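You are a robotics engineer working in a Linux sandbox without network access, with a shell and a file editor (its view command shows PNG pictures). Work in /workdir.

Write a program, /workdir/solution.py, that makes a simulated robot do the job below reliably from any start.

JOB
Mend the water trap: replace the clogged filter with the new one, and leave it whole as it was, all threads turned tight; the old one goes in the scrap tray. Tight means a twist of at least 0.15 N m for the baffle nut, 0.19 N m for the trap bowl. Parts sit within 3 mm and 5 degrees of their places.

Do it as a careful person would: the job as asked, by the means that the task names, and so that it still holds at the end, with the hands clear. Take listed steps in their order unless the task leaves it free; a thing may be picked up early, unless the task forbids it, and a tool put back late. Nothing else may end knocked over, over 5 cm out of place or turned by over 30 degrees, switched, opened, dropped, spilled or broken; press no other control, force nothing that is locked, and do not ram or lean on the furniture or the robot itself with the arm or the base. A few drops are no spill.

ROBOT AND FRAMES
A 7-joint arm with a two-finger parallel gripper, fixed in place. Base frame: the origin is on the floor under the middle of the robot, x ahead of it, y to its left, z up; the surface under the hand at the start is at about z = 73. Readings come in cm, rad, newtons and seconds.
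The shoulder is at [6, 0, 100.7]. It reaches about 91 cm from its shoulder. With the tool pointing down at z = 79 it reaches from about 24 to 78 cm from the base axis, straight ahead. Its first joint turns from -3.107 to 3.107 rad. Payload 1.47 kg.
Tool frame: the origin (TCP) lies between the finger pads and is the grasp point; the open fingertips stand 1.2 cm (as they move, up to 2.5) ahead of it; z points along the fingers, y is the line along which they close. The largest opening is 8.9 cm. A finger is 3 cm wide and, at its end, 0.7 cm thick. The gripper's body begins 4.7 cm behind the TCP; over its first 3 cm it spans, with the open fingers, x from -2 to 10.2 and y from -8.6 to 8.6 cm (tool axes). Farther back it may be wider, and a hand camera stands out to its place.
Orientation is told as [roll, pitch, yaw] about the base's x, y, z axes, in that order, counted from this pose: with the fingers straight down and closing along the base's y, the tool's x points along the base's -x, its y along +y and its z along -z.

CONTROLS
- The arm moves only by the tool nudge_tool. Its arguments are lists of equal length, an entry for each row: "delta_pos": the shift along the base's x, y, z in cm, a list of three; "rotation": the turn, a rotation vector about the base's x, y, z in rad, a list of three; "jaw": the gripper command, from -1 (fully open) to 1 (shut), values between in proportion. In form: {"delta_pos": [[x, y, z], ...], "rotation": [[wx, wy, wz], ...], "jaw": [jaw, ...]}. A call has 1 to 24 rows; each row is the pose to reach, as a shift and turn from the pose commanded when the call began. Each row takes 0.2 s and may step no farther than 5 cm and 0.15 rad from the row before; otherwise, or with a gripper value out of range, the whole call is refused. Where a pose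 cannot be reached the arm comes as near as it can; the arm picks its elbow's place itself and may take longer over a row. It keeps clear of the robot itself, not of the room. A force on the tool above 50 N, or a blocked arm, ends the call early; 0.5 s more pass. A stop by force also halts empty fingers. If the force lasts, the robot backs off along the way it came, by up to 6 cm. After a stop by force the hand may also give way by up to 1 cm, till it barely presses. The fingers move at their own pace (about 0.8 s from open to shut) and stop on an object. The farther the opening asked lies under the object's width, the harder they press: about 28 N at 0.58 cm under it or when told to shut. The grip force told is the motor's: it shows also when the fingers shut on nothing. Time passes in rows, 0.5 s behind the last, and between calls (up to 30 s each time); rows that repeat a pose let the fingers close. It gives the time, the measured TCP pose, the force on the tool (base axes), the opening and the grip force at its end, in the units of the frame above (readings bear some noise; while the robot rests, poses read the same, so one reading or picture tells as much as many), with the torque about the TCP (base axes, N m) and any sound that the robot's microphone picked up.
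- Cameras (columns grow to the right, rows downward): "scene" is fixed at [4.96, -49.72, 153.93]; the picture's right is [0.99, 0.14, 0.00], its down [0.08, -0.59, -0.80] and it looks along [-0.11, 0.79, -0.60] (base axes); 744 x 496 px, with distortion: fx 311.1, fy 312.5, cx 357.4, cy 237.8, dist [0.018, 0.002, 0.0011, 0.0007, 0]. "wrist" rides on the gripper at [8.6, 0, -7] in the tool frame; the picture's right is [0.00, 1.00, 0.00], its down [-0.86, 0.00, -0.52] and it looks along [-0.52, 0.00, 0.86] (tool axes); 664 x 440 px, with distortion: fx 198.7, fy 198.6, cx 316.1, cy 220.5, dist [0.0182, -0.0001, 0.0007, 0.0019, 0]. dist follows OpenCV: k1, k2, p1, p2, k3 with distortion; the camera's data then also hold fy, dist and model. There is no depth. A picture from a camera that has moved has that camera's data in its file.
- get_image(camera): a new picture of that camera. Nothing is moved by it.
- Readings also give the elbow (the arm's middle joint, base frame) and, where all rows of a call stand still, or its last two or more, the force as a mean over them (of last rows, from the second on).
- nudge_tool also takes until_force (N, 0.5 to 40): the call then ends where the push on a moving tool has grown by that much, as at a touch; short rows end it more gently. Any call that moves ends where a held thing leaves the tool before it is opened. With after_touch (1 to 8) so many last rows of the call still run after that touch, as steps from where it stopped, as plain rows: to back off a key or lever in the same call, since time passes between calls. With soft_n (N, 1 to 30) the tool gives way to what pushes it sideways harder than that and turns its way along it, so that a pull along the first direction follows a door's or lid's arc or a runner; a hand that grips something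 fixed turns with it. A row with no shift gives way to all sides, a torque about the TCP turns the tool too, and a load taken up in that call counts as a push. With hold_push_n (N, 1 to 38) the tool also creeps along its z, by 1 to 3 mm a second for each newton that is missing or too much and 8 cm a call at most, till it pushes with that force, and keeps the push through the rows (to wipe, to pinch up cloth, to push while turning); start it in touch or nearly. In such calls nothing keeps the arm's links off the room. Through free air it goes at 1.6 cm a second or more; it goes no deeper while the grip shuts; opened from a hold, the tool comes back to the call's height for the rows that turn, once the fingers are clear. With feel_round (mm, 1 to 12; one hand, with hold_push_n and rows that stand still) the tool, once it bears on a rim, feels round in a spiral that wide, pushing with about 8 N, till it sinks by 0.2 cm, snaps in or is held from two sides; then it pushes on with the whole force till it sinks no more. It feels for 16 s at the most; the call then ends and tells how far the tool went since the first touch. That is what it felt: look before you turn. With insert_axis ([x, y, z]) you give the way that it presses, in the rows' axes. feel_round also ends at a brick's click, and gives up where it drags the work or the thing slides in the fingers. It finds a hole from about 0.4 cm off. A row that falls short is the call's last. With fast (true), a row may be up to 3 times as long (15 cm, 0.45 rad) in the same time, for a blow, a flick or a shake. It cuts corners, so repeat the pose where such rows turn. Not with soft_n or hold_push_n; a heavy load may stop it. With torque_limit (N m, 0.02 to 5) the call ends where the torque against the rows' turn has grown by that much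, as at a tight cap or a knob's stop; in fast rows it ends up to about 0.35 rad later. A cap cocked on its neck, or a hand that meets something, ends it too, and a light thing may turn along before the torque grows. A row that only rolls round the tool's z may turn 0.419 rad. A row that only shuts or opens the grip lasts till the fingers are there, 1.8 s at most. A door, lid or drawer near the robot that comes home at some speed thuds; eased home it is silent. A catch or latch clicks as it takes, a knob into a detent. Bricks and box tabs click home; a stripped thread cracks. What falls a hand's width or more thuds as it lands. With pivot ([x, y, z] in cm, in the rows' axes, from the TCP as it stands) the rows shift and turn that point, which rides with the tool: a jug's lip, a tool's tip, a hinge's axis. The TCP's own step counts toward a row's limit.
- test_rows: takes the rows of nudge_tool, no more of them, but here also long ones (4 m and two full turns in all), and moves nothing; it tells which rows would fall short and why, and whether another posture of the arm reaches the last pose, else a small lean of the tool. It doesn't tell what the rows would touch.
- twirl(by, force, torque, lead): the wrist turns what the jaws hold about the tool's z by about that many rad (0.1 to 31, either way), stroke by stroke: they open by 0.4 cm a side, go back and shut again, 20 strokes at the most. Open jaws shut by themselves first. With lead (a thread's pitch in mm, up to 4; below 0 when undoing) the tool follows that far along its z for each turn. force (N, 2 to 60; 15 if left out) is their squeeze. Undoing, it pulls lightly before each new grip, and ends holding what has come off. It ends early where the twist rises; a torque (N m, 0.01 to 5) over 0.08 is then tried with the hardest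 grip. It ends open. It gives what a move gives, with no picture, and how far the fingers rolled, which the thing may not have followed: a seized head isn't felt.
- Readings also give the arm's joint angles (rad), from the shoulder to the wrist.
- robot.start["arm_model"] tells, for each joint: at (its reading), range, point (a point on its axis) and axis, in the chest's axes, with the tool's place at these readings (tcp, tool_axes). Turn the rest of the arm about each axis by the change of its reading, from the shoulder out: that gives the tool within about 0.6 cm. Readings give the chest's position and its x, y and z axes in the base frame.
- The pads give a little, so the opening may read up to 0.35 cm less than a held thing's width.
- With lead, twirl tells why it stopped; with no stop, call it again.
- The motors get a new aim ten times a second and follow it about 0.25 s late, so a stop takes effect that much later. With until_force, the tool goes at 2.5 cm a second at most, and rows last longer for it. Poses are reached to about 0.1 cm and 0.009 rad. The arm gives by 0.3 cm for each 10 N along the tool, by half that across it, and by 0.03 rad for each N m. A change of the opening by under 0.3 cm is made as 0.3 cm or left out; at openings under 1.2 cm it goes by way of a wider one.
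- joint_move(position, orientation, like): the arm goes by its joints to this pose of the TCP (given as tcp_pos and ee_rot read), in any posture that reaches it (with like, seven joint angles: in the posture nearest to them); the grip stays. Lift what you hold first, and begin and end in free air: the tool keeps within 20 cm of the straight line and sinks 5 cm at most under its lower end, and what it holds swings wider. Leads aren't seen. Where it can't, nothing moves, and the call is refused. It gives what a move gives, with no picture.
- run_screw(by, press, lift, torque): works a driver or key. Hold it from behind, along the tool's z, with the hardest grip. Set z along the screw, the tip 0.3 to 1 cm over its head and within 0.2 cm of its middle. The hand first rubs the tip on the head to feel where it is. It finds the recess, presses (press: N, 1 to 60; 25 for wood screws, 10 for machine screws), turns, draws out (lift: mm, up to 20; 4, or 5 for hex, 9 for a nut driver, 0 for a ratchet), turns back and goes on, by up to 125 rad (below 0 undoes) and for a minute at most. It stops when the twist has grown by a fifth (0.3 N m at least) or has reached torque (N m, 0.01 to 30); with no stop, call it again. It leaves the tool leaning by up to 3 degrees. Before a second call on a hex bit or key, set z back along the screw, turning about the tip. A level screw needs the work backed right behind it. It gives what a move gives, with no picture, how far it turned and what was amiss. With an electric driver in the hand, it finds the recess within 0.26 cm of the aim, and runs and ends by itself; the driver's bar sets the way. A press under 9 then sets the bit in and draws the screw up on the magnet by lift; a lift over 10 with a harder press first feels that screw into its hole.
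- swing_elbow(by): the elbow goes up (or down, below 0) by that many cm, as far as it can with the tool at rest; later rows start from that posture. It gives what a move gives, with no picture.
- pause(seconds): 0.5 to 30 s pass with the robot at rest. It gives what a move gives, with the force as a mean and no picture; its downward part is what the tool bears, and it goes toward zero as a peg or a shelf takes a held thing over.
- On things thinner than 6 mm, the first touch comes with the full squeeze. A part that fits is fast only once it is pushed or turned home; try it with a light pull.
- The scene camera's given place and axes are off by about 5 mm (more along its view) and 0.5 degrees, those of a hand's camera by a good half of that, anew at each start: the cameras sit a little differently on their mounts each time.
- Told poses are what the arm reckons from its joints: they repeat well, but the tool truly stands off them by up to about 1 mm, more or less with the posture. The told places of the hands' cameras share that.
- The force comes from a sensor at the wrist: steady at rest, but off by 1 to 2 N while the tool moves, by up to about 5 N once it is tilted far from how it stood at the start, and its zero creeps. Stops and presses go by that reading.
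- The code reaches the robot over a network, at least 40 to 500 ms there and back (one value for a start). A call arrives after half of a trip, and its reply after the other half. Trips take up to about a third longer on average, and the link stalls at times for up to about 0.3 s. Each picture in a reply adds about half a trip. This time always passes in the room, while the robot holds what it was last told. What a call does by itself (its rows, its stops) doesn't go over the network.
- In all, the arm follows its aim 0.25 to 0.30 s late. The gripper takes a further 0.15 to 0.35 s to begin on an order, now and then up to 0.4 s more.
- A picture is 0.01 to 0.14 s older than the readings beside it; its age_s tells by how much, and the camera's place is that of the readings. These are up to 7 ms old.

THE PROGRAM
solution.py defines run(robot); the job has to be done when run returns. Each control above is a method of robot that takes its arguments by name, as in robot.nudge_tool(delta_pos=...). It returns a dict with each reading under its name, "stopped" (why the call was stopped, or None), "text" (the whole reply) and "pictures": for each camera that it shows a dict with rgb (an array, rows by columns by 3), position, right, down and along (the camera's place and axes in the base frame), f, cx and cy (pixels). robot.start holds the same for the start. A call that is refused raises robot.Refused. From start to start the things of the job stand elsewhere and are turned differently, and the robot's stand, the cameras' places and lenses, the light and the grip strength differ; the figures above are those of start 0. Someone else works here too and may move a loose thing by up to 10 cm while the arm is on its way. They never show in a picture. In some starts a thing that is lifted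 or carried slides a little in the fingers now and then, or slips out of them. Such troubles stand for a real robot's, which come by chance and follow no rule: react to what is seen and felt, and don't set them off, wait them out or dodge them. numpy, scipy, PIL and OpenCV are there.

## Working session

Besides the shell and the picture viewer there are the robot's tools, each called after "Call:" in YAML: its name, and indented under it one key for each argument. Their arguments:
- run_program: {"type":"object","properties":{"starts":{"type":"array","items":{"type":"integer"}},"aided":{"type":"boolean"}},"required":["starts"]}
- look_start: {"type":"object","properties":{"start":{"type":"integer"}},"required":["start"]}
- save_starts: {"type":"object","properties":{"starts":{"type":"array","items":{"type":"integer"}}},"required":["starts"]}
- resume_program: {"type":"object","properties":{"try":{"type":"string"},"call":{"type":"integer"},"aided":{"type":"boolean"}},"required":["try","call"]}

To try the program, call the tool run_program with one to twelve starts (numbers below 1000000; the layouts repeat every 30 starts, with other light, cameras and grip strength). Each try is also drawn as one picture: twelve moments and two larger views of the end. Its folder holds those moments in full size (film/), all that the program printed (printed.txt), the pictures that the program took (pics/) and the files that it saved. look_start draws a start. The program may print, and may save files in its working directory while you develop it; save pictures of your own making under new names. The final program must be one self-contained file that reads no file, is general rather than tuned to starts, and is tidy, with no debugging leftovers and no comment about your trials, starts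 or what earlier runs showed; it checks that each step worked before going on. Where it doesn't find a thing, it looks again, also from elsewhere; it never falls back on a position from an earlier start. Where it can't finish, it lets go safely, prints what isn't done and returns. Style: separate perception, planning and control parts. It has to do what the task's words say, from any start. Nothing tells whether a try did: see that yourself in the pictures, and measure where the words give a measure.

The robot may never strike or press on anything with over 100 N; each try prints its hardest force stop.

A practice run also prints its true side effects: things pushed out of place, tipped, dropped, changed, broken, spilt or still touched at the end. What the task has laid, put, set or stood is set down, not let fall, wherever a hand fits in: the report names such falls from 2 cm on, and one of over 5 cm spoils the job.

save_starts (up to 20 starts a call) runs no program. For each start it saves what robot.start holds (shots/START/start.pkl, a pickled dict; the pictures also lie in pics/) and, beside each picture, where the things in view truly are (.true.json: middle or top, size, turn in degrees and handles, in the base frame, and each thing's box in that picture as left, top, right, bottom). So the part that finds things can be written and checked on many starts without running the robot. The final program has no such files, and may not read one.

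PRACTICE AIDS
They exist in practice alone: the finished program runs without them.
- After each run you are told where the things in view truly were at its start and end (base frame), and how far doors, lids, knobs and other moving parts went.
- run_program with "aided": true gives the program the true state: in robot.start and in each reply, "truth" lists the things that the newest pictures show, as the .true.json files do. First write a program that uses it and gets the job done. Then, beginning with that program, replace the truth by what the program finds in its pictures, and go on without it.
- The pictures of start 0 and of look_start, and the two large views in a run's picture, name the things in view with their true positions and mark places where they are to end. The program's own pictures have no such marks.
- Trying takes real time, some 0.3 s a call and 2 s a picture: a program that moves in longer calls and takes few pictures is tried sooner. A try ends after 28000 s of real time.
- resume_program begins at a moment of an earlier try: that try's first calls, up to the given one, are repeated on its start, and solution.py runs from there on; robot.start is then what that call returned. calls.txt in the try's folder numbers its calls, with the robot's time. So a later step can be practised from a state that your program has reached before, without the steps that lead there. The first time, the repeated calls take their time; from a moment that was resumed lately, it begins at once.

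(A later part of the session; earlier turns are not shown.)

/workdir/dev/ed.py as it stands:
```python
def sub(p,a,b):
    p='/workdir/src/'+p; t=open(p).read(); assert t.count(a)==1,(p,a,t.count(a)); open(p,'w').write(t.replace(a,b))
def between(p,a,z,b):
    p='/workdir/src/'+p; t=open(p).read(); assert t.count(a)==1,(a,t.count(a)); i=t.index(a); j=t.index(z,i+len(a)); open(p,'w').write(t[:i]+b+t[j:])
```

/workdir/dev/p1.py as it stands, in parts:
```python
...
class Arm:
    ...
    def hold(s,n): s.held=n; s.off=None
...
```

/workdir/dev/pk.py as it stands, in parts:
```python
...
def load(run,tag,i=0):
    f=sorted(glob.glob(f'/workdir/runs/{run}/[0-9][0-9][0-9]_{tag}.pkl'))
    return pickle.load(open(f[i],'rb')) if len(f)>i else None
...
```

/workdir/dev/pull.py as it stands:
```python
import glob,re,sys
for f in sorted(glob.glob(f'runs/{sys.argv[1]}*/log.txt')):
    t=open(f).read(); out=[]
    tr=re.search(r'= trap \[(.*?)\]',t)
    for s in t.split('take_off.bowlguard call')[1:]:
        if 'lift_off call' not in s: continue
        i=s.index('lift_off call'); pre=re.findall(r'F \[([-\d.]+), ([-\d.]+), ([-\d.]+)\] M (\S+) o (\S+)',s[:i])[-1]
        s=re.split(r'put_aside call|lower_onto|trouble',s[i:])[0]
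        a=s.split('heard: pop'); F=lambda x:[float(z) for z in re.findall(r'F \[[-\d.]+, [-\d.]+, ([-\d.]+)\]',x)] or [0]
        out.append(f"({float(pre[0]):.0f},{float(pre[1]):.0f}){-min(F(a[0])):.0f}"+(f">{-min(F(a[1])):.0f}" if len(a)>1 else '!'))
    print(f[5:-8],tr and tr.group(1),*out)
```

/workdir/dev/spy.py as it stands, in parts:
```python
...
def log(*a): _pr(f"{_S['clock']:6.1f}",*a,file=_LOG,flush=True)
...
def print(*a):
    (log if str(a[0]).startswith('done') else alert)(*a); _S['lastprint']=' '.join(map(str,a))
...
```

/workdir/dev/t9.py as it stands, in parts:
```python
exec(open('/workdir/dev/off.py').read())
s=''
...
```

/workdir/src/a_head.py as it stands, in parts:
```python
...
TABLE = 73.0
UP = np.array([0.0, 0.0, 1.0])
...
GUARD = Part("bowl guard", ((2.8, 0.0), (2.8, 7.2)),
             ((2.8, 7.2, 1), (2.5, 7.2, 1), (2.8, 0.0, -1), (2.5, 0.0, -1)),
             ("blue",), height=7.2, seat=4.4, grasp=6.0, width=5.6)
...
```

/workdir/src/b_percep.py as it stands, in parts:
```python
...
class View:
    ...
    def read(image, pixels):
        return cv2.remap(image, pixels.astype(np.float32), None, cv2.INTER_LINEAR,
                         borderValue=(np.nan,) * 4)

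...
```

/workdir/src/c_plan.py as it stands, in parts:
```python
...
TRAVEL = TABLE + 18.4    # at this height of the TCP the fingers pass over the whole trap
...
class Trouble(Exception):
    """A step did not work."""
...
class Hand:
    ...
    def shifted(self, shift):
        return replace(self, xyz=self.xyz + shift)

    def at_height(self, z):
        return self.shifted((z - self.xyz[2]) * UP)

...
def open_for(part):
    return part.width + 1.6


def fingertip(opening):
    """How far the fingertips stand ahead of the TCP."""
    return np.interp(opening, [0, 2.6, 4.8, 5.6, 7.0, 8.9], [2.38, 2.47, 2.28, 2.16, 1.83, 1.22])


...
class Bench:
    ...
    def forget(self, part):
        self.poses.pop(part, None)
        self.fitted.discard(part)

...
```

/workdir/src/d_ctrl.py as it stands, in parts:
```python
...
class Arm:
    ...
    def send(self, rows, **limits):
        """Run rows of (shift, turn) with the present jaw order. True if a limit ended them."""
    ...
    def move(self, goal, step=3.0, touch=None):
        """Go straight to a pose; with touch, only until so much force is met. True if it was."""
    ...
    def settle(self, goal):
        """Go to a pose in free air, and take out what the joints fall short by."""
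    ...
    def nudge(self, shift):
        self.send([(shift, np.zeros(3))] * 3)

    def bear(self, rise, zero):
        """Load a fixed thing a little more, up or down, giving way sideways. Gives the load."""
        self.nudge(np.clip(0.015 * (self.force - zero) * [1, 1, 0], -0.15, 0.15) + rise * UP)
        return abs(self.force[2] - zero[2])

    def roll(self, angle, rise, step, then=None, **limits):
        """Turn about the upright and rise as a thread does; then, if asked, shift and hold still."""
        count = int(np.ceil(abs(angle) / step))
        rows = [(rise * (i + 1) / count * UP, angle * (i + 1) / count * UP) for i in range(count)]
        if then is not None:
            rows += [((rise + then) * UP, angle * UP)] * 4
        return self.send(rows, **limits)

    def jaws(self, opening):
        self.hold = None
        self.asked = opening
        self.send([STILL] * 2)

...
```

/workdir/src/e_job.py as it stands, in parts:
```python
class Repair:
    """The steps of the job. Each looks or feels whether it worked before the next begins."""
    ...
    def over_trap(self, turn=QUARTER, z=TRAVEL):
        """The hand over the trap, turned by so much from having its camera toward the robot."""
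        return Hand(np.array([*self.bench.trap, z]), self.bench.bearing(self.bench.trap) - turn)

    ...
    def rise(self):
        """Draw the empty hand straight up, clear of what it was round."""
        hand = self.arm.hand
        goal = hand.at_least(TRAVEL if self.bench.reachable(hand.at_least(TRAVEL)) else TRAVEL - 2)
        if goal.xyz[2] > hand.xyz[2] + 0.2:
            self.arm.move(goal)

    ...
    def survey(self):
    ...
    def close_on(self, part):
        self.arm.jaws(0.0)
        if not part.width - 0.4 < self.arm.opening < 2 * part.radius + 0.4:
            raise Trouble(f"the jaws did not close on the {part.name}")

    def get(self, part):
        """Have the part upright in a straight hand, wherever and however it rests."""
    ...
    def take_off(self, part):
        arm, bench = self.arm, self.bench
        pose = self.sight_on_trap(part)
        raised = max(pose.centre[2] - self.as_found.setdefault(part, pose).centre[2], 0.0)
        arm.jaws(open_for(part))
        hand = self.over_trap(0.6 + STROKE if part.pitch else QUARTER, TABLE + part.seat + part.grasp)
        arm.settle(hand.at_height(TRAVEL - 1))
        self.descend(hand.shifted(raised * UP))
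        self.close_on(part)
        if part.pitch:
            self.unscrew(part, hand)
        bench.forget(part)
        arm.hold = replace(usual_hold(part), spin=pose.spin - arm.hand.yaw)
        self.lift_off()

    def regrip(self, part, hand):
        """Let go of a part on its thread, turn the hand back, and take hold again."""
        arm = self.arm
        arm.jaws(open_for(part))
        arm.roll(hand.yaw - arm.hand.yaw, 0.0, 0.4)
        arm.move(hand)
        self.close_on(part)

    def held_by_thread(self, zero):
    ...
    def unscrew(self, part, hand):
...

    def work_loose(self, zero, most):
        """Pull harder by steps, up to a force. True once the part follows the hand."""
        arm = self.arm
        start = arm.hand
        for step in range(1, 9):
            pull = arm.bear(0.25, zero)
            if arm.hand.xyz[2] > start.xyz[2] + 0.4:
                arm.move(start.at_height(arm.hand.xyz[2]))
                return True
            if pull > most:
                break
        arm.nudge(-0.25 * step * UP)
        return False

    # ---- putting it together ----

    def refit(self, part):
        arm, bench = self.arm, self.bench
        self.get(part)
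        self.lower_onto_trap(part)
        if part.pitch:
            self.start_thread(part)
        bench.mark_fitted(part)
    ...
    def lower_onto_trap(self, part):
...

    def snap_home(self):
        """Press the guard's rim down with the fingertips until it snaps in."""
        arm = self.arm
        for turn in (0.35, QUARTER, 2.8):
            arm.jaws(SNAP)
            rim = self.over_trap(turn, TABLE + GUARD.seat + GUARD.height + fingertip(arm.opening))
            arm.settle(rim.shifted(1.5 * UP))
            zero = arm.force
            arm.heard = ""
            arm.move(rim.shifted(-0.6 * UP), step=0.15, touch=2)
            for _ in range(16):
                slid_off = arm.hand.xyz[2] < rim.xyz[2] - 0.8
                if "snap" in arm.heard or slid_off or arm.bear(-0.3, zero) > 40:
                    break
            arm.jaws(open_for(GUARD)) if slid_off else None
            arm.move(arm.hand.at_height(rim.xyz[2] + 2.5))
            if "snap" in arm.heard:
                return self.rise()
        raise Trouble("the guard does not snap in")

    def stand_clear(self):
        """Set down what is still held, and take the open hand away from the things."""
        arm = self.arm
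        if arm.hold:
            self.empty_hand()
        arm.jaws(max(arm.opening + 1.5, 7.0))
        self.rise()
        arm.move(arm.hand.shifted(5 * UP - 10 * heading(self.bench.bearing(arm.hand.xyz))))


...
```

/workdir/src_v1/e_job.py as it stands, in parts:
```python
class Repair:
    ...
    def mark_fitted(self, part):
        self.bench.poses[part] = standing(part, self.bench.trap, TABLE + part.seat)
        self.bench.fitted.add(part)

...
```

```bash
cd /workdir; python3 dev/pull.py 024; grep -c trouble runs/024*/log.txt; cat > dev/snap3.py <<'E'
import glob,re,sys,collections
R=collections.defaultdict(dict)
for f in sorted(glob.glob(f'runs/{sys.argv[1]}*/log.txt')):
    t=open(f).read()
    for op,s in re.findall(r'OPEN (\S+)\n(.*?)ENDSNAP',t,re.S):
        rows=re.findall(r'nudge (\d+) .*?\[([-\d.]+), ([-\d.]+), ([-\d.]+)\] \[.*?\] F \[([-\d.]+), ([-\d.]+), ([-\d.]+)\] M (\S+) o (\S+) (.*)',s)
        F=[float(r[6]) for r in rows]; O=[float(r[8]) for r in rows if float(r[6])>3]
        tog=any(b<a-0.1 for a,b in zip(O,O[1:-1])); M=max(abs(float(r[7])) for r in rows)
        R[op].setdefault(f[14:-8],[]).append(f"{max(F):.0f}{'*' if 'snap' in s else '!'}{'t' if tog else ' '}{'M' if M>0.12 else ' '}")
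S=sorted({s for v in R.values() for s in v}); print(' '*16,*[f'{s:6}' for s in S])
for k in sorted(R): print(f'{k:16}',*[f"{' '.join(R[k].get(s,[''])):6}" for s in S])
E
python3 dev/snap3.py 024
```

```text
024_start103 68.99  4.91 (-0,0)17>19 (-0,0)20>1 (-0,0)1! (-0,0)19>1 (-2,-0)19>1 (-2,-0)19>1 (-0,-0)19>1 (-0,-0)20>1 (0,-0)1! (-0,-1)20>1 (-0,-0)20>1 (-0,-0)20>1
024_start107 64.07 30.1  (-3,-1)20>1 (-2,-1)18>1 (-2,-1)20>1 (-3,-2)20>1 (-3,-2)19>1 (-2,-1)20>0 (-2,-2)20>1 (-2,-2)20>1 (0,-1)1! (1,-1)1! (0,-1)1! (-0,-1)1!
024_start114 69.05 29.97 (0,-0)13>1 (-0,-0)19! (-0,-1)19>0 (-0,-0)20! (-0,-0)18>1 (0,-1)19>1 (-3,-2)19! (-0,-0)18>1 (-0,-2)19! (-0,-1)20! (1,-0)18>1 (-2,-0)19!
024_start115 63.91 20.11 (2,0)17>0 (0,-0)0! (1,-0)19>0 (2,-0)20>1 (1,-0)19>1 (1,-0)19>1 (1,-0)19>1 (1,0)19>1 (1,-0)19>1 (2,1)16>1 (1,0)19>1 (1,0)14>26
024_start117 64.13 15.04 (-2,-1)16>1 (-2,-1)19>29 (-0,0)1! (-2,-1)15>1 (-2,-1)20>6 (-1,-1)15>1 (-1,0)1! (-1,-0)1! (-0,0)20>1 (-3,-1)20>1 (-1,-0)1! (-2,-1)15>1
024_start66 69.05  4.97 (-2,-0)14>3 (-0,-0)20>1 (-0,0)20>1 (-2,-0)19>1 (-1,-0)20>1 (-2,-0)19>1 (-2,-0)19>1 (-2,-0)19>1 (-0,-0)1! (0,-0)1! (-2,-0)18>1 (-0,-0)0!
024_start69 64.02 30.   (-0,-0)14>1 (-0,-0)1! (-0,-0)1! (1,-1)19>1 (-0,-0)1! (-0,-0)19>1 (-1,-2)18>1 (-0,-0)19>1 (-0,-0)1! (-0,-0)1! (-0,-0)0! (0,-0)18>0
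024_start73 69.1   4.95 (-2,-0)19>29 (0,0)1! (-2,0)19>1 (0,0)1! (-2,-0)17>0 (-0,0)19>24 (-2,-0)18>4 (-2,-0)17>0 (-0,-0)0! (0,-0)14>0 (0,-0)-0! (0,-0)0!
runs/024_start103/log.txt:0
runs/024_start107/log.txt:0
runs/024_start114/log.txt:6
runs/024_start115/log.txt:1
runs/024_start117/log.txt:1
runs/024_start66/log.txt:0
runs/024_start69/log.txt:0
runs/024_start73/log.txt:1
                 103    107    114    115    117    66     69     73    
5.0_0.35_0       25*t   12!t          31*tM  18!tM  28*t   15!t   26!tM 
5.0_0.35_1       28*t   20!t          28*t   22*t   30*t   15!t         
5.0_1.57_0       32*t   13*           27*t   26*    26*t   17!t   21* M 
5.0_1.57_1       31*t   16*    23*t   18*           32*t   28*t   29*t  
5.15_0.35_0      25*t   15!t                 23*t   20!t   24*t   27*t  
5.15_0.35_1      14!t   32*t          26*t   38*tM  27*t   12!    23*t  
5.15_1.57_0      25*t   31*    24*t   26*t   27*    35*t   25*t   22*   
5.15_1.57_1      31*t   20*t   22*t   24*t   18*    26!t   20!t   19*   
5.3_0.35_0       23*t   27*t   22*t   19!t   15!t   28*t   28!t   15!t  
5.3_0.35_1       31*t   28*t          29*t   19!tM  18!t   17!t   27!tM 
5.3_1.57_0       28*t   31*    23*t   29*t   26*    29*    27*    26*   
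5.3_1.57_1       14!t   20!t   21*t   20*t   22*    20!t   22*t   20!t  
```

```bash
cd /workdir; for s in 117 115 73; do grep -B24 'does not come off' runs/024_start$s/log.txt | sed 's/q7 [-0-9.]*//' | cut -c1-150; echo; done
```

```text
  92.6      49 nudge 14 {'until_force': 6} [64.08, 15.01, 83.44] [0.002, -1.311] F [0.1, 0.0, 0.0] M 0.01 o 7.16   
  94.8      50 nudge 2  [64.04, 15.0, 83.43] [-0.003, -1.313] F [-1.93, -0.94, 0.72] M 0.02 o 5.4   
  94.8 >> lift_off call 50
  96.1      51 nudge 24 {'until_force': 4} [64.04, 15.0, 83.43] [-0.003, -1.313] F [-1.0, -0.7, 0.0] M 0.0 o 5.4  in row 2: the force on the tool chan
  96.1   in hand bowl guard [-0.02 -0.03 -2.43] 0
  96.1 >>> work_loose call 51
  97.5      52 nudge 3  [64.04, 15.0, 83.43] [-0.003, -1.313] F [-1.71, -1.43, -2.92] M 0.01 o 5.4   
  99.0      53 nudge 3  [64.04, 15.0, 83.43] [-0.003, -1.313] F [-0.41, -1.49, -10.39] M 0.0 o 5.4   
 100.4      54 nudge 3  [64.04, 15.0, 83.43] [-0.003, -1.313] F [0.58, -1.52, -15.65] M -0.01 o 5.4   
 101.9      55 nudge 3  [64.12, 15.02, 83.87] [-0.003, -1.313] F [1.02, 0.4, -18.61] M 0.02 o 5.4   ['heard: pop']
 103.1      56 nudge 2  [64.27, 14.99, 85.06] [-0.003, -1.311] F [-5.5, -1.5, 2.1] M 0.04 o 5.4   
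 103.1    = work_loose True
 104.5      57 nudge 21 {'until_force': 4} [64.26, 14.99, 85.06] [-0.003, -1.311] F [2.0, 0.0, -4.3] M 0.03 o 5.4  in row 3: the force on the tool cha
 104.5 >>> work_loose call 57
 105.9      58 nudge 3  [64.24, 14.99, 85.07] [-0.003, -1.311] F [4.12, 0.43, -6.97] M 0.01 o 5.4   
 107.4      59 nudge 3  [64.22, 14.99, 85.1] [-0.005, -1.311] F [1.69, 0.31, -11.77] M -0.01 o 5.4   
 108.8      60 nudge 3  [64.21, 14.99, 85.14] [-0.005, -1.311] F [-0.4, -0.77, -16.15] M 0.03 o 5.4   
 110.3      61 nudge 3  [64.19, 15.0, 85.19] [-0.007, -1.311] F [0.15, -1.01, -18.72] M 0.02 o 5.4   
 111.8      62 nudge 3  [64.17, 14.98, 85.23] [-0.007, -1.313] F [0.26, 0.74, -21.45] M -0.03 o 5.4   
 113.2      63 nudge 3  [64.17, 14.98, 85.27] [-0.007, -1.313] F [-0.12, 1.29, -23.98] M -0.03 o 5.4   
 114.7      64 nudge 3  [64.16, 14.99, 85.33] [-0.007, -1.313] F [0.59, 1.52, -26.66] M -0.04 o 5.4   
 116.1      65 nudge 3  [64.14, 14.97, 85.39] [-0.007, -1.313] F [0.62, 0.9, -29.12] M -0.02 o 5.44   
 117.5      66 nudge 3  [64.28, 14.99, 85.36] [0.0, -1.313] F [-9.67, -2.77, -0.17] M 0.07 o 5.4   
 117.5    = work_loose False
 117.5 ## trouble the bowl guard does not come off

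 835.9      424 nudge 14 {'until_force': 6} [63.93, 20.12, 83.5] [0.002, -1.236] F [1.0, 0.0, 0.2] M 0.0 o 7.19   
 838.0      425 nudge 2  [63.92, 20.13, 83.53] [0.002, -1.236] F [0.85, 0.03, 0.31] M -0.01 o 5.49   
 838.0 >> lift_off call 425
 839.3      426 nudge 24 {'until_force': 4} [63.92, 20.13, 83.53] [0.002, -1.236] F [1.0, 0.1, 0.3] M -0.03 o 5.49  in row 2: the force on the tool ch
 839.3   in hand bowl guard [ 0.15  0.01 -2.53] 0
 839.3 >>> work_loose call 426
 840.7      427 nudge 3  [63.92, 20.13, 83.53] [0.002, -1.237] F [2.4, 0.65, -3.76] M -0.03 o 5.49   
 842.2      428 nudge 3  [63.92, 20.13, 83.53] [0.002, -1.237] F [4.15, 1.43, -9.87] M -0.06 o 5.49   
 843.8      429 nudge 3  [63.93, 20.14, 83.55] [0.002, -1.241] F [1.05, 0.24, -13.79] M -0.08 o 5.49   
 845.2      430 nudge 3  [64.12, 20.2, 84.98] [0.0, -1.239] F [-2.16, -1.35, -3.39] M -0.01 o 5.39   ['heard: pop']
 846.6      431 nudge 2  [63.82, 20.14, 84.59] [0.0, -1.237] F [0.8, 0.0, -0.6] M 0.0 o 5.39   
 846.6    = work_loose True
 850.2      432 nudge 22 {'until_force': 4} [63.8, 20.08, 90.45] [0.002, -1.239] F [0.7, -0.1, -0.9] M -0.02 o 5.39  in row 14: the force on the tool 
 850.2 >>> work_loose call 432
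 851.7      433 nudge 3  [63.8, 20.08, 90.46] [0.002, -1.239] F [2.94, 0.8, -5.5] M -0.03 o 5.39   
 853.1      434 nudge 3  [63.82, 20.08, 90.47] [0.003, -1.24] F [3.93, 1.16, -10.2] M -0.03 o 5.39   
 854.6      435 nudge 3  [63.84, 20.09, 90.5] [0.003, -1.239] F [4.4, 0.53, -12.31] M -0.04 o 5.39   
 856.1      436 nudge 3  [63.85, 20.07, 90.52] [0.003, -1.239] F [3.96, 0.94, -14.51] M -0.04 o 5.39   
 857.5      437 nudge 3  [63.86, 20.07, 90.55] [0.005, -1.239] F [5.75, 1.74, -18.7] M -0.04 o 5.39   
 859.1      438 nudge 3  [63.89, 20.11, 90.59] [0.005, -1.241] F [6.18, 1.29, -21.25] M -0.04 o 5.39   
 860.5      439 nudge 3  [63.92, 20.11, 90.63] [0.007, -1.239] F [5.97, 1.78, -23.52] M -0.04 o 5.39   
 862.0      440 nudge 3  [63.92, 20.1, 90.66] [0.007, -1.239] F [7.07, 2.25, -26.18] M -0.04 o 5.39   
 863.4      441 nudge 3  [64.14, 20.25, 90.81] [-0.002, -1.239] F [-6.14, -2.74, -0.5] M -0.06 o 5.39   
 863.4    = work_loose False
 863.4 ## trouble the bowl guard does not come off

  48.1      33 nudge 2  [69.03, 4.95, 83.41] [0.002, -1.492] F [-2.19, -0.09, 1.17] M 0.01 o 5.57   
  48.1 >> lift_off call 33
  49.1      34 nudge 24 {'until_force': 4} [69.03, 4.95, 83.41] [0.002, -1.492] F [-1.0, 0.1, 0.5] M 0.0 o 5.57  in row 2: the force on the tool chang
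  49.1   in hand bowl guard [-0.05 -0.02 -2.41] 0
  49.1 >>> work_loose call 34
  50.3      35 nudge 3  [69.03, 4.95, 83.41] [0.002, -1.492] F [-2.22, -0.16, -1.8] M 0.01 o 5.57   
  51.5      36 nudge 3  [69.03, 4.95, 83.41] [0.002, -1.492] F [-1.22, -0.22, -9.02] M 0.01 o 5.57   
  52.7      37 nudge 3  [69.03, 4.95, 83.41] [0.002, -1.492] F [-0.5, -0.08, -14.1] M 0.01 o 5.57   
  54.0      38 nudge 3  [69.03, 4.95, 83.41] [0.002, -1.492] F [2.18, 0.53, -18.52] M 0.01 o 5.57   
  55.1      39 nudge 3  [69.21, 4.94, 84.54] [0.002, -1.492] F [-3.08, 0.73, -7.81] M 0.03 o 5.6   ['heard: pop']
  56.1      40 nudge 2  [69.13, 4.94, 84.54] [0.001, -1.491] F [-0.7, 1.0, -7.0] M 0.01 o 5.6   
  56.1    = work_loose True
  57.1      41 nudge 22 {'until_force': 4} [69.14, 4.94, 84.54] [0.001, -1.493] F [-0.7, 0.7, -3.1] M -0.01 o 5.57  in row 2: the force on the tool ch
  57.1 >>> work_loose call 41
  58.3      42 nudge 3  [69.1, 4.94, 84.56] [0.001, -1.492] F [2.94, 0.74, -6.79] M -0.01 o 5.6   
  59.6      43 nudge 3  [69.1, 4.94, 84.57] [0.002, -1.492] F [2.39, 0.55, -10.67] M 0.0 o 5.57   
  60.8      44 nudge 3  [69.12, 4.94, 84.58] [0.002, -1.492] F [-0.59, 0.22, -16.36] M 0.0 o 5.57   
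  62.0      45 nudge 3  [69.13, 4.93, 84.64] [0.002, -1.492] F [0.54, 0.77, -19.52] M -0.01 o 5.57   
  63.2      46 nudge 3  [69.14, 4.93, 84.66] [0.002, -1.492] F [0.26, 0.99, -21.91] M -0.02 o 5.57   
  64.4      47 nudge 3  [69.08, 4.95, 84.7] [-0.002, -1.492] F [1.18, -0.26, -24.37] M 0.02 o 5.6   
  65.6      48 nudge 3  [69.08, 4.93, 84.75] [0.002, -1.492] F [0.82, 0.39, -26.85] M -0.02 o 5.6   
  66.8      49 nudge 3  [69.08, 4.95, 84.79] [-0.002, -1.492] F [1.28, -0.27, -29.32] M 0.01 o 5.6   
  68.0      50 nudge 3  [69.27, 4.94, 84.73] [0.003, -1.49] F [-8.85, -0.53, -2.33] M 0.08 o 5.57   
  68.0    = work_loose False
  68.0 ## trouble the bowl guard does not come off
```

```bash
cd /workdir; grep -h '##' runs/014_start*/log.txt | cut -c1-150 | head -12; for r in 014_start36 017_start36; do echo == $r; grep -m1 -A24 'lift_off' runs/$r/log.txt | sed 's/q7 [-0-9.]*//' | cut -c1-140; done; python3 - <<'E'
import glob,json
for s in range(30):
    for f in glob.glob(f'/workdir/shots/{s}/**/*scene*.true.json',recursive=True)[:1]:
        d=json.load(open(f)); d=d if isinstance(d,list) else d.get('things',d)
        g=[t for t in d if t['name']=='bowl guard' and 'centre' in t]
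        if g and g[0]['centre'][0]>66 and g[0]['centre'][1]>22: print(s,g[0]['centre'],end='; ')
E
```

```text
  55.9 ## slide bowl guard [-4.88 10.83 -8.04] tilt 180 tcp [67.0, 10.0, 87.27]
  55.9 ## trying again: the bowl guard slipped out of the fingers
  75.8 ## ['pick_up.bowlguard'] None ['out of reach, approached as far as the arm can: row 5 (row 5: the arm is stretched; short by 0.6 cm and 0.0 rad
 104.5 ## trying again: the trap bowl is not on the trap
 122.3 ## ['find.trapbowl'] None ['out of reach, approached as far as the arm can: row 4 (row 4: the arm is stretched; short by 0.8 cm and 0.0 rad)']
 154.6 ## trying again: the trap bowl has fallen over
 163.6 ## ['level_on_trap.trapbowl'] None ['out of reach, approached as far as the arm can: row 5 (row 5: the arm is stretched; short by 1.2 cm and 0.
 173.9 ## trying again: the trap bowl has fallen over
 194.7 ## stopped: the trap bowl has fallen over. Not done: take off the trap bowl; take off the baffle nut; put the clogged filter in the scrap tray;
  43.9 ## ['lift_off.bowlguard'] stopped in row 4: the force on the tool passed its limit at 55 N (the readings are from after the stop); the commande
  43.9 ## slide bowl guard [ 0.04  0.09 -0.57] tilt 0 tcp [68.78, 5.15, 85.18]
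  43.9 ## trying again: the hand met something
== 014_start36
  41.6 >>> lift_off.bowlguard call 26
  42.6      27 nudge 2  [69.11, 5.12, 84.51] [0.0, -1.491] F [7.7, 0.0, -4.9] M 0.0 o 5.57   
  42.6   in hand bowl guard [ 0.12 -0.05 -2.41] 1
  43.9      28 nudge 9  [68.78, 5.15, 85.18] [0.002, -1.485] F [5.5, 0.7, -1.4] M 0.03 o 5.57  in row 4: the force on the tool passed its li
  43.9 ## ['lift_off.bowlguard'] stopped in row 4: the force on the tool passed its limit at 55 N (the readings are from after the stop); th
  43.9 ## slide bowl guard [ 0.04  0.09 -0.57] tilt 0 tcp [68.78, 5.15, 85.18]
  43.9 ## trying again: the hand met something
  43.9 > recover.bowlguard call 28
  43.9 >> put_down call 28
  45.2      29 nudge 7  [68.8, 5.18, 86.58] [0.003, -1.48] F [6.1, 0.5, -3.1] M 0.01 o 5.57  in row 4: the force on the tool passed its limi
  45.2 ## ['put_down'] stopped in row 4: the force on the tool passed its limit at 75 N (the readings are from after the stop); the commande
  45.2 ## slide bowl guard [ 0.03  0.01 -1.3 ] tilt 0 tcp [68.8, 5.18, 86.58]
  45.2 ## stopped: the hand met something. Not done: take off the bowl guard; take off the trap bowl; take off the baffle nut; put the clogg
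  45.2 > stand_clear call 29
  45.2 >> put_down call 29
  46.6      30 nudge 6  [68.8, 5.2, 87.33] [0.005, -1.475] F [5.0, 0.5, -1.5] M -0.01 o 5.57  in row 4: the force on the tool passed its lim
  46.6 ## ['put_down'] stopped in row 4: the force on the tool passed its limit at 57 N (the readings are from after the stop); the commande
  46.6 ## slide bowl guard [ 0.03  0.02 -0.75] tilt 0 tcp [68.8, 5.2, 87.33]
  46.6 ## could not stand clear: the hand met something
== 017_start36
0 [69.0, 25.0, 81.0]; 1 [69.0, 25.0, 81.0]; 5 [69.0, 25.0, 81.0]; 18 [69.0, 30.0, 81.0]; 24 [69.0, 30.0, 81.0]; 28 [69.0, 25.0, 81.0]; grep: runs/017_start36/log.txt: No such file or directory
```

```bash
cd /workdir; for f in runs/02[012]*/log.txt; do awk -v f=$f '/take_off\./{p=$0} /work_loose call/{split(p,a,"take_off."); if (a[2] !~ /bowlguard/) print f, a[2]}' $f; done | head; python3 - <<'E'
import sys; sys.path.insert(0,'/workdir/dev')
from ed import *
sub('e_job.py','''            self.unscrew(part, hand)
        bench.forget(part)
''','''            self.unscrew(part, hand)
        if part is GUARD:
            self.unsnap(hand)
        bench.forget(part)
''')
sub('e_job.py','''        """Let go of a part on its thread, turn the hand back, and take hold again."""
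        arm = self.arm
        arm.jaws(open_for(part))
        arm.roll(hand.yaw - arm.hand.yaw, 0.0, 0.4)
        arm.move(hand)
        self.close_on(part)
''','''        """Let go of a part on the trap, bring the hand back to a pose, and take hold again."""
        arm = self.arm
        arm.jaws(open_for(part))
        arm.roll(hand.yaw - arm.hand.yaw, 0.0, 0.4)
        arm.move(hand)
        self.close_on(part)

    def unsnap(self, hand):
        """Pull the guard out of its catch. That cocks it, so set it back loosely for a new hold."""
        rises = (*np.linspace(0.25, 2.0, 8), 2.0, 2.0, 1.5, 1.0, 0.5)
        self.arm.send([(rise * UP, np.zeros(3)) for rise in rises], until_force=30)
        self.regrip(GUARD, hand.shifted(0.2 * UP))
''')
sub('d_ctrl.py','count = int(np.ceil(abs(angle) / step))','count = int(abs(angle) / step) + 1')
between('e_job.py','    def work_loose(self, zero, most):','    # ---- putting it together','''    def work_loose(self, zero, most):
        """Pull harder by steps, up to a force, giving way sideways. True once the part follows."""
        arm = self.arm
        z = arm.hand.xyz[2]
        for step in range(1, 12):
            arm.nudge(np.clip(0.015 * (arm.force - zero) * [1, 1, 0], -0.15, 0.15) + 0.25 * UP)
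            pull = zero[2] - arm.force[2]
            if pull < 3 and arm.hand.xyz[2] > z + 0.4:
                return True
            if pull > most:
                break
        arm.nudge((z - arm.hand.xyz[2] + 0.25 * step) * -UP)
        return False

''')
between('d_ctrl.py','    def bear(self, rise, zero):','    def roll(','')
between('e_job.py','    def snap_home(self):','    def stand_clear','''    def snap_home(self):
        """Press the guard's rim down with the fingertips until it snaps in."""
        arm = self.arm
        arm.heard = ""
        for narrower in (0.4, 0.3, 0.5):
            arm.jaws(GUARD.width - narrower)
            rim = self.over_trap(z=TABLE + GUARD.seat + GUARD.height + fingertip(arm.opening))
            arm.settle(rim.shifted(1.5 * UP))
            zero = arm.force
            arm.move(rim.shifted(-0.6 * UP), step=0.15, touch=2)
            for _ in range(14):
                slid_off = arm.hand.xyz[2] < rim.xyz[2] - 0.8
                if "snap" in arm.heard or slid_off or arm.force[2] - zero[2] > 40:
                    break
                arm.nudge(-0.3 * UP)
            if slid_off:
                arm.jaws(open_for(GUARD))
            arm.move(arm.hand.at_height(TRAVEL))
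            if "snap" in arm.heard:
                return
            arm.jaws(open_for(GUARD))
        raise Trouble("the guard does not snap in")

''')
E
cat > dev/e10.py <<'E'

def _exp(robot):
    r=Repair(robot); r.find=lambda *a:None; r.survey()
    for c in range(8):
        try:
            r.take_off(GUARD); r.lower_onto_trap(GUARD); r.bench.mark_fitted(GUARD); r.arm.jaws(7.2); r.rise()
            log('OPEN',c); r.snap_home(); log('ENDSNAP')
        except Trouble as t: print('trouble',t); log('ENDSNAP'); r.arm.jaws(7.2); r.rise(); r.bench.mark_fitted(GUARD)
_run=_exp
def alert(*a): log('##',*a)
E
python3 dev/build.py dev/spy.py dev/e10.py
```

```text
runs/022_start118/log.txt cloggedfilter call 203
```

Call:
run_program:
  starts: [117,48,115,73,66,114,36,69]
  aided: true

```text
start 117: the program ran to its end; ended at 483 s after 237 calls; force stops 0; side effects: none; picture: runs/025_start117/film.png
truly, at the start (base frame, cm): new filter middle [54.5, 18.1, 74.7], turned -36.0 degrees; baffle nut middle [64.0, 15.0, 83.3], turned -90.0 degrees; trap bowl middle [64.0, 15.0, 82.8], turned -90.0 degrees; bowl guard middle [64.0, 15.0, 81.0], turned -90.0 degrees; scrap tray top [46.7, 10.6, 73.4], turned 88.0 degrees; scrap tray middle [46.7, 10.6, 74.1], turned 88.0 degrees
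truly, at the end (base frame, cm): new filter middle [54.5, 18.1, 74.7], turned -36.0 degrees; baffle nut middle [64.0, 15.0, 83.3], turned -90.0 degrees; trap bowl middle [64.0, 15.0, 82.8], turned -89.0 degrees; bowl guard middle [64.0, 15.0, 81.0], turned -88.0 degrees; clogged filter middle [64.0, 15.0, 80.9], turned -90.0 degrees; scrap tray top [46.7, 10.6, 73.4], turned 88.0 degrees; scrap tray middle [46.7, 10.6, 74.1], turned 88.0 degrees; water trap leaflet middle [77.9, -15.7, 86.3], turned -80.0 degrees
END trouble the bowl guard slipped out of th 483.4 calls 237 cpu 6

start 48: the program ran to its end; ended at 776 s after 419 calls; force stops 0; side effects: trap bowl is still touched; picture: runs/025_start48/film.png
truly, at the start (base frame, cm): new filter middle [59.3, 30.6, 74.7], turned -4.0 degrees; baffle nut middle [69.0, 30.0, 83.3], turned -90.0 degrees; trap bowl middle [69.0, 30.0, 82.8], turned -90.0 degrees; bowl guard middle [69.0, 30.0, 81.0], turned -90.0 degrees; scrap tray top [51.2, 30.0, 73.4], turned -90.0 degrees
truly, at the end (base frame, cm): new filter middle [59.3, 30.6, 74.7], turned -4.0 degrees; baffle nut middle [69.0, 30.0, 83.3], turned -90.0 degrees; trap bowl middle [69.0, 30.0, 82.8], turned -89.0 degrees; bowl guard middle [69.0, 30.0, 81.0], turned -86.0 degrees; scrap tray top [51.2, 30.0, 73.4], turned -90.0 degrees; scrap tray middle [51.2, 30.0, 74.1], turned -90.0 degrees; water trap leaflet middle [81.3, 1.1, 86.3], turned -76.0 degrees
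END trouble the guard does not snap in 776.2 calls 419 cpu 6

start 115: the program ran to its end; ended at 618 s after 287 calls; force stops 0; side effects: none; picture: runs/025_start115/film.png
truly, at the start (base frame, cm): new filter middle [71.6, 15.5, 74.7], turned 60.0 degrees; baffle nut middle [64.0, 20.0, 83.3], turned -90.0 degrees; trap bowl middle [64.0, 20.0, 82.8], turned -90.0 degrees; bowl guard middle [64.0, 20.0, 81.0], turned -90.0 degrees; clogged filter middle [64.0, 20.0, 80.9], turned -90.0 degrees; scrap tray top [47.1, 22.0, 73.4], turned -73.0 degrees
truly, at the end (base frame, cm): new filter middle [71.6, 15.5, 74.7], turned 60.0 degrees; baffle nut middle [64.0, 20.0, 83.3], turned -90.0 degrees; trap bowl middle [64.0, 20.0, 82.8], turned -90.0 degrees; bowl guard middle [64.0, 20.0, 81.0], turned -87.0 degrees; scrap tray top [47.1, 22.0, 73.4], turned -73.0 degrees; scrap tray middle [47.1, 22.0, 74.1], turned -73.0 degrees; water trap leaflet middle [85.8, 8.5, 86.3], turned -93.0 degrees
END trouble the bowl guard does not go onto  618.1 calls 287 cpu 6

start 73: the program ran to its end; ended at 485 s after 274 calls; force stops 0; side effects: none; picture: runs/025_start73/film.png
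truly, at the start (base frame, cm): new filter middle [80.2, 4.2, 74.7], turned -10.0 degrees; baffle nut middle [69.0, 5.0, 83.3], turned -90.0 degrees; trap bowl middle [69.0, 5.0, 82.8], turned -90.0 degrees; bowl guard middle [69.0, 5.0, 81.0], turned -90.0 degrees; scrap tray top [51.2, 5.0, 73.4], turned -90.0 degrees; scrap tray middle [51.2, 5.0, 74.1], turned -90.0 degrees
truly, at the end (base frame, cm): new filter middle [80.2, 4.2, 74.7], turned -10.0 degrees; baffle nut middle [69.0, 5.0, 83.3], turned -90.0 degrees; trap bowl middle [69.0, 5.0, 82.8], turned -90.0 degrees; bowl guard middle [69.0, 5.0, 81.0], turned -93.0 degrees; clogged filter middle [69.0, 5.0, 80.9], turned -90.0 degrees; scrap tray top [51.2, 5.0, 73.4], turned -90.0 degrees; scrap tray middle [51.2, 5.0, 74.1], turned -90.0 degrees; water trap leaflet middle [82.2, -23.0, 86.3], turned -108.0 degrees
END  485.4 calls 274 cpu 8

start 66: the program ran to its end; ended at 538 s after 289 calls; force stops 0; side effects: none; picture: runs/025_start66/film.png
truly, at the start (base frame, cm): new filter middle [77.9, 9.5, 74.7], turned -60.0 degrees; baffle nut middle [69.0, 5.0, 83.3], turned -90.0 degrees; trap bowl middle [69.0, 5.0, 82.8], turned -90.0 degrees; bowl guard middle [69.0, 5.0, 81.0], turned -90.0 degrees; clogged filter middle [69.0, 5.0, 80.9], turned -90.0 degrees; scrap tray top [58.2, 6.9, 73.4], turned 95.0 degrees
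truly, at the end (base frame, cm): new filter middle [77.9, 9.5, 74.7], turned -60.0 degrees; baffle nut middle [69.0, 5.0, 83.3], turned -90.0 degrees; trap bowl middle [69.0, 5.0, 82.8], turned -90.0 degrees; bowl guard middle [69.0, 5.0, 81.0], turned -92.0 degrees; clogged filter middle [69.0, 5.0, 80.9], turned -90.0 degrees; scrap tray top [58.2, 6.9, 73.4], turned 95.0 degrees; scrap tray middle [58.2, 6.9, 74.1], turned 95.0 degrees; water trap leaflet middle [87.1, -21.3, 86.3], turned -97.0 degrees
END  537.7 calls 289 cpu 5

start 114: the program ran to its end; ended at 505 s after 300 calls; force stops 0; side effects: none; picture: runs/025_start114/film.png
truly, at the start (base frame, cm): new filter middle [58.6, 25.4, 74.7], turned -84.0 degrees; baffle nut middle [69.0, 30.0, 83.3], turned -90.0 degrees; trap bowl middle [69.0, 30.0, 82.8], turned -90.0 degrees; bowl guard middle [69.0, 30.0, 81.0], turned -90.0 degrees; clogged filter middle [69.0, 30.0, 80.9], turned -90.0 degrees; scrap tray top [49.6, 28.5, 73.4], turned -161.0 degrees
truly, at the end (base frame, cm): new filter middle [58.6, 25.4, 74.7], turned -84.0 degrees; baffle nut middle [69.0, 30.0, 83.3], turned -90.0 degrees; trap bowl middle [69.0, 30.0, 82.8], turned -87.0 degrees; bowl guard middle [69.0, 30.0, 81.0], turned -89.0 degrees; scrap tray top [49.6, 28.5, 73.4], turned -161.0 degrees; scrap tray middle [49.6, 28.5, 74.1], turned -161.0 degrees; water trap leaflet middle [81.5, -0.2, 86.3], turned -102.0 degrees
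END  504.7 calls 300 cpu 5

start 36: the program ran to its end; ended at 497 s after 252 calls; force stops 0; side effects: none; picture: runs/025_start36/film.png
truly, at the start (base frame, cm): new filter middle [77.9, 9.5, 74.7], turned -60.0 degrees; baffle nut middle [69.0, 5.0, 83.3], turned -90.0 degrees; trap bowl middle [69.0, 5.0, 82.8], turned -90.0 degrees; bowl guard middle [69.0, 5.0, 81.0], turned -90.0 degrees; scrap tray top [58.2, 6.9, 73.4], turned 95.0 degrees; scrap tray middle [58.2, 6.9, 74.1], turned 95.0 degrees
truly, at the end (base frame, cm): new filter middle [77.9, 9.5, 74.7], turned -60.0 degrees; baffle nut middle [69.0, 5.0, 83.3], turned -90.0 degrees; trap bowl middle [69.0, 5.0, 82.8], turned -90.0 degrees; bowl guard middle [69.0, 5.0, 81.0], turned -93.0 degrees; clogged filter middle [69.0, 5.0, 80.9], turned -90.0 degrees; scrap tray top [58.2, 6.9, 73.4], turned 95.0 degrees; scrap tray middle [58.2, 6.9, 74.1], turned 95.0 degrees; water trap leaflet middle [87.1, -21.3, 86.3], turned -97.0 degrees
END trouble the bowl guard does not go onto  497.2 calls 252 cpu 6

start 69: the program ran to its end; ended at 503 s after 284 calls; force stops 0; side effects: none; picture: runs/025_start69/film.png
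truly, at the start (base frame, cm): new filter middle [54.6, 33.4, 74.7], turned -152.0 degrees; baffle nut middle [64.0, 30.0, 83.3], turned -90.0 degrees; trap bowl middle [64.0, 30.0, 82.8], turned -90.0 degrees; bowl guard middle [64.0, 30.0, 81.0], turned -90.0 degrees; scrap tray top [46.2, 30.0, 73.4], turned -90.0 degrees; scrap tray middle [46.2, 30.0, 74.1], turned -90.0 degrees; water trap leaflet middle [83.1, 22.2, 86.3], turned -95.0 degrees
truly, at the end (base frame, cm): new filter middle [54.6, 33.4, 74.7], turned -152.0 degrees; baffle nut middle [64.0, 30.0, 83.3], turned -90.0 degrees; trap bowl middle [64.0, 30.0, 82.8], turned -81.0 degrees; bowl guard middle [64.0, 30.0, 81.0], turned -86.0 degrees; scrap tray top [46.2, 30.0, 73.4], turned -90.0 degrees; water trap leaflet middle [83.1, 22.2, 86.3], turned -95.0 degrees; scrap tray middle [46.2, 30.0, 74.1], turned -90.0 degrees
END  503.0 calls 284 cpu 6
```

```bash
cd /workdir; python3 dev/snap3.py 025; cat > dev/pull2.py <<'E'
import glob,re,sys
for f in sorted(glob.glob(f'runs/{sys.argv[1]}*/log.txt')):
    t=open(f).read(); out=[]
    for s in t.split('> unsnap call')[1:]:
        s=re.split(r'put_aside call|lower_onto|trouble',s)[0]
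        l=s.split('\n')[1]; a=s[s.index('lift_off'):] if 'lift_off' in s else ''
        F=[float(z) for z in re.findall(r'F \[[-\d.]+, [-\d.]+, ([-\d.]+)\]',a)] or [0]
        out.append(('pop' if 'pop' in l else 'no ')+('S' if 'in row' in l else ' ')+f"{-min(F):2.0f}"+('p' if 'pop' in a else ' '))
    print(f[5:-8].ljust(13),'|'.join(out),'presses',t.count("'until_force': 2}"),'feel',t.count("'feel_round'"),'trouble',t.count('## trouble'))
E
python3 dev/pull2.py 025
```

```text
                 114    115    117    36     48     66     69     73    
0                20*           27*    21*    23*t   29*    25*    26*   
1                24*t   26*t   27*           24*t   29*    25*    26*   
2                23*    28*t   27*    18*t   25*t   28*    28*t   26*   
3                16*    27*t          22*t   28*t   29*    26*t   27*   
4                16*t   23*t   24*    19*t   25*t   29*    17*t   26*   
5                22*t   28*    27*    21*t   24*t   28*t   29*t   26*   
6                23*t   26*    23*    20*t   31*t   29*    25*    27*   
7                27*t   28*t   26*    22*t   26*t   28*    23*t   26*   
025_start114  pop  1 |pop  1 |pop  1 |pop  1 |pop  1 |pop  1 |pop  1 |pop  1  presses 8 feel 0 trouble 0
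025_start115  pop  0 |no   0 |pop  0 |pop  0 |pop  1 |pop  1 |pop  1 |pop  0  presses 8 feel 2 trouble 1
025_start117  pop  1 |pop  1 |pop  1 |pop -0 |no   1 |pop  1 |pop  1 |pop  1  presses 7 feel 0 trouble 1
025_start36   pop  1 |pop  1 |no   1 |pop  1 |pop  1 |pop  1 |pop  1 |pop  2  presses 7 feel 2 trouble 1
025_start48   pop  1 |pop  2 |pop  1 |pop  1 |pop  1 |no   1 |pop  1 |pop  1  presses 14 feel 0 trouble 1
025_start66   pop  1 |pop  0 |pop  1 |pop  1 |pop  1 |pop  1 |pop  1 |pop  1  presses 9 feel 0 trouble 0
025_start69   pop  1 |pop  1 |pop  1 |pop  1 |pop  1 |pop  1 |pop  1 |pop  1  presses 8 feel 0 trouble 0
025_start73   pop  1 |pop  1 |pop  1 |pop  1 |pop  1 |pop  0 |pop  0 |pop  0  presses 8 feel 0 trouble 0
```

```bash
cd /workdir; ls; ls runs | tail -30; wc -l src/*.py
```

```text
dev
pics
runs
sheets.py
shots
solution.py
src
src_v1
start0
tab.py
022_start115
022_start116
022_start117
022_start118
022_start119
022_start120
023_start103
023_start107
023_start114
023_start115
023_start117
023_start66
023_start69
023_start73
024_start103
024_start107
024_start114
024_start115
024_start117
024_start66
024_start69
024_start73
025_start114
025_start115
025_start117
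025_start36
025_start48
025_start66
025_start69
025_start73
  140 src/a_head.py
  356 src/b_percep.py
  334 src/c_plan.py
  120 src/d_ctrl.py
  520 src/e_job.py
 1470 total
```

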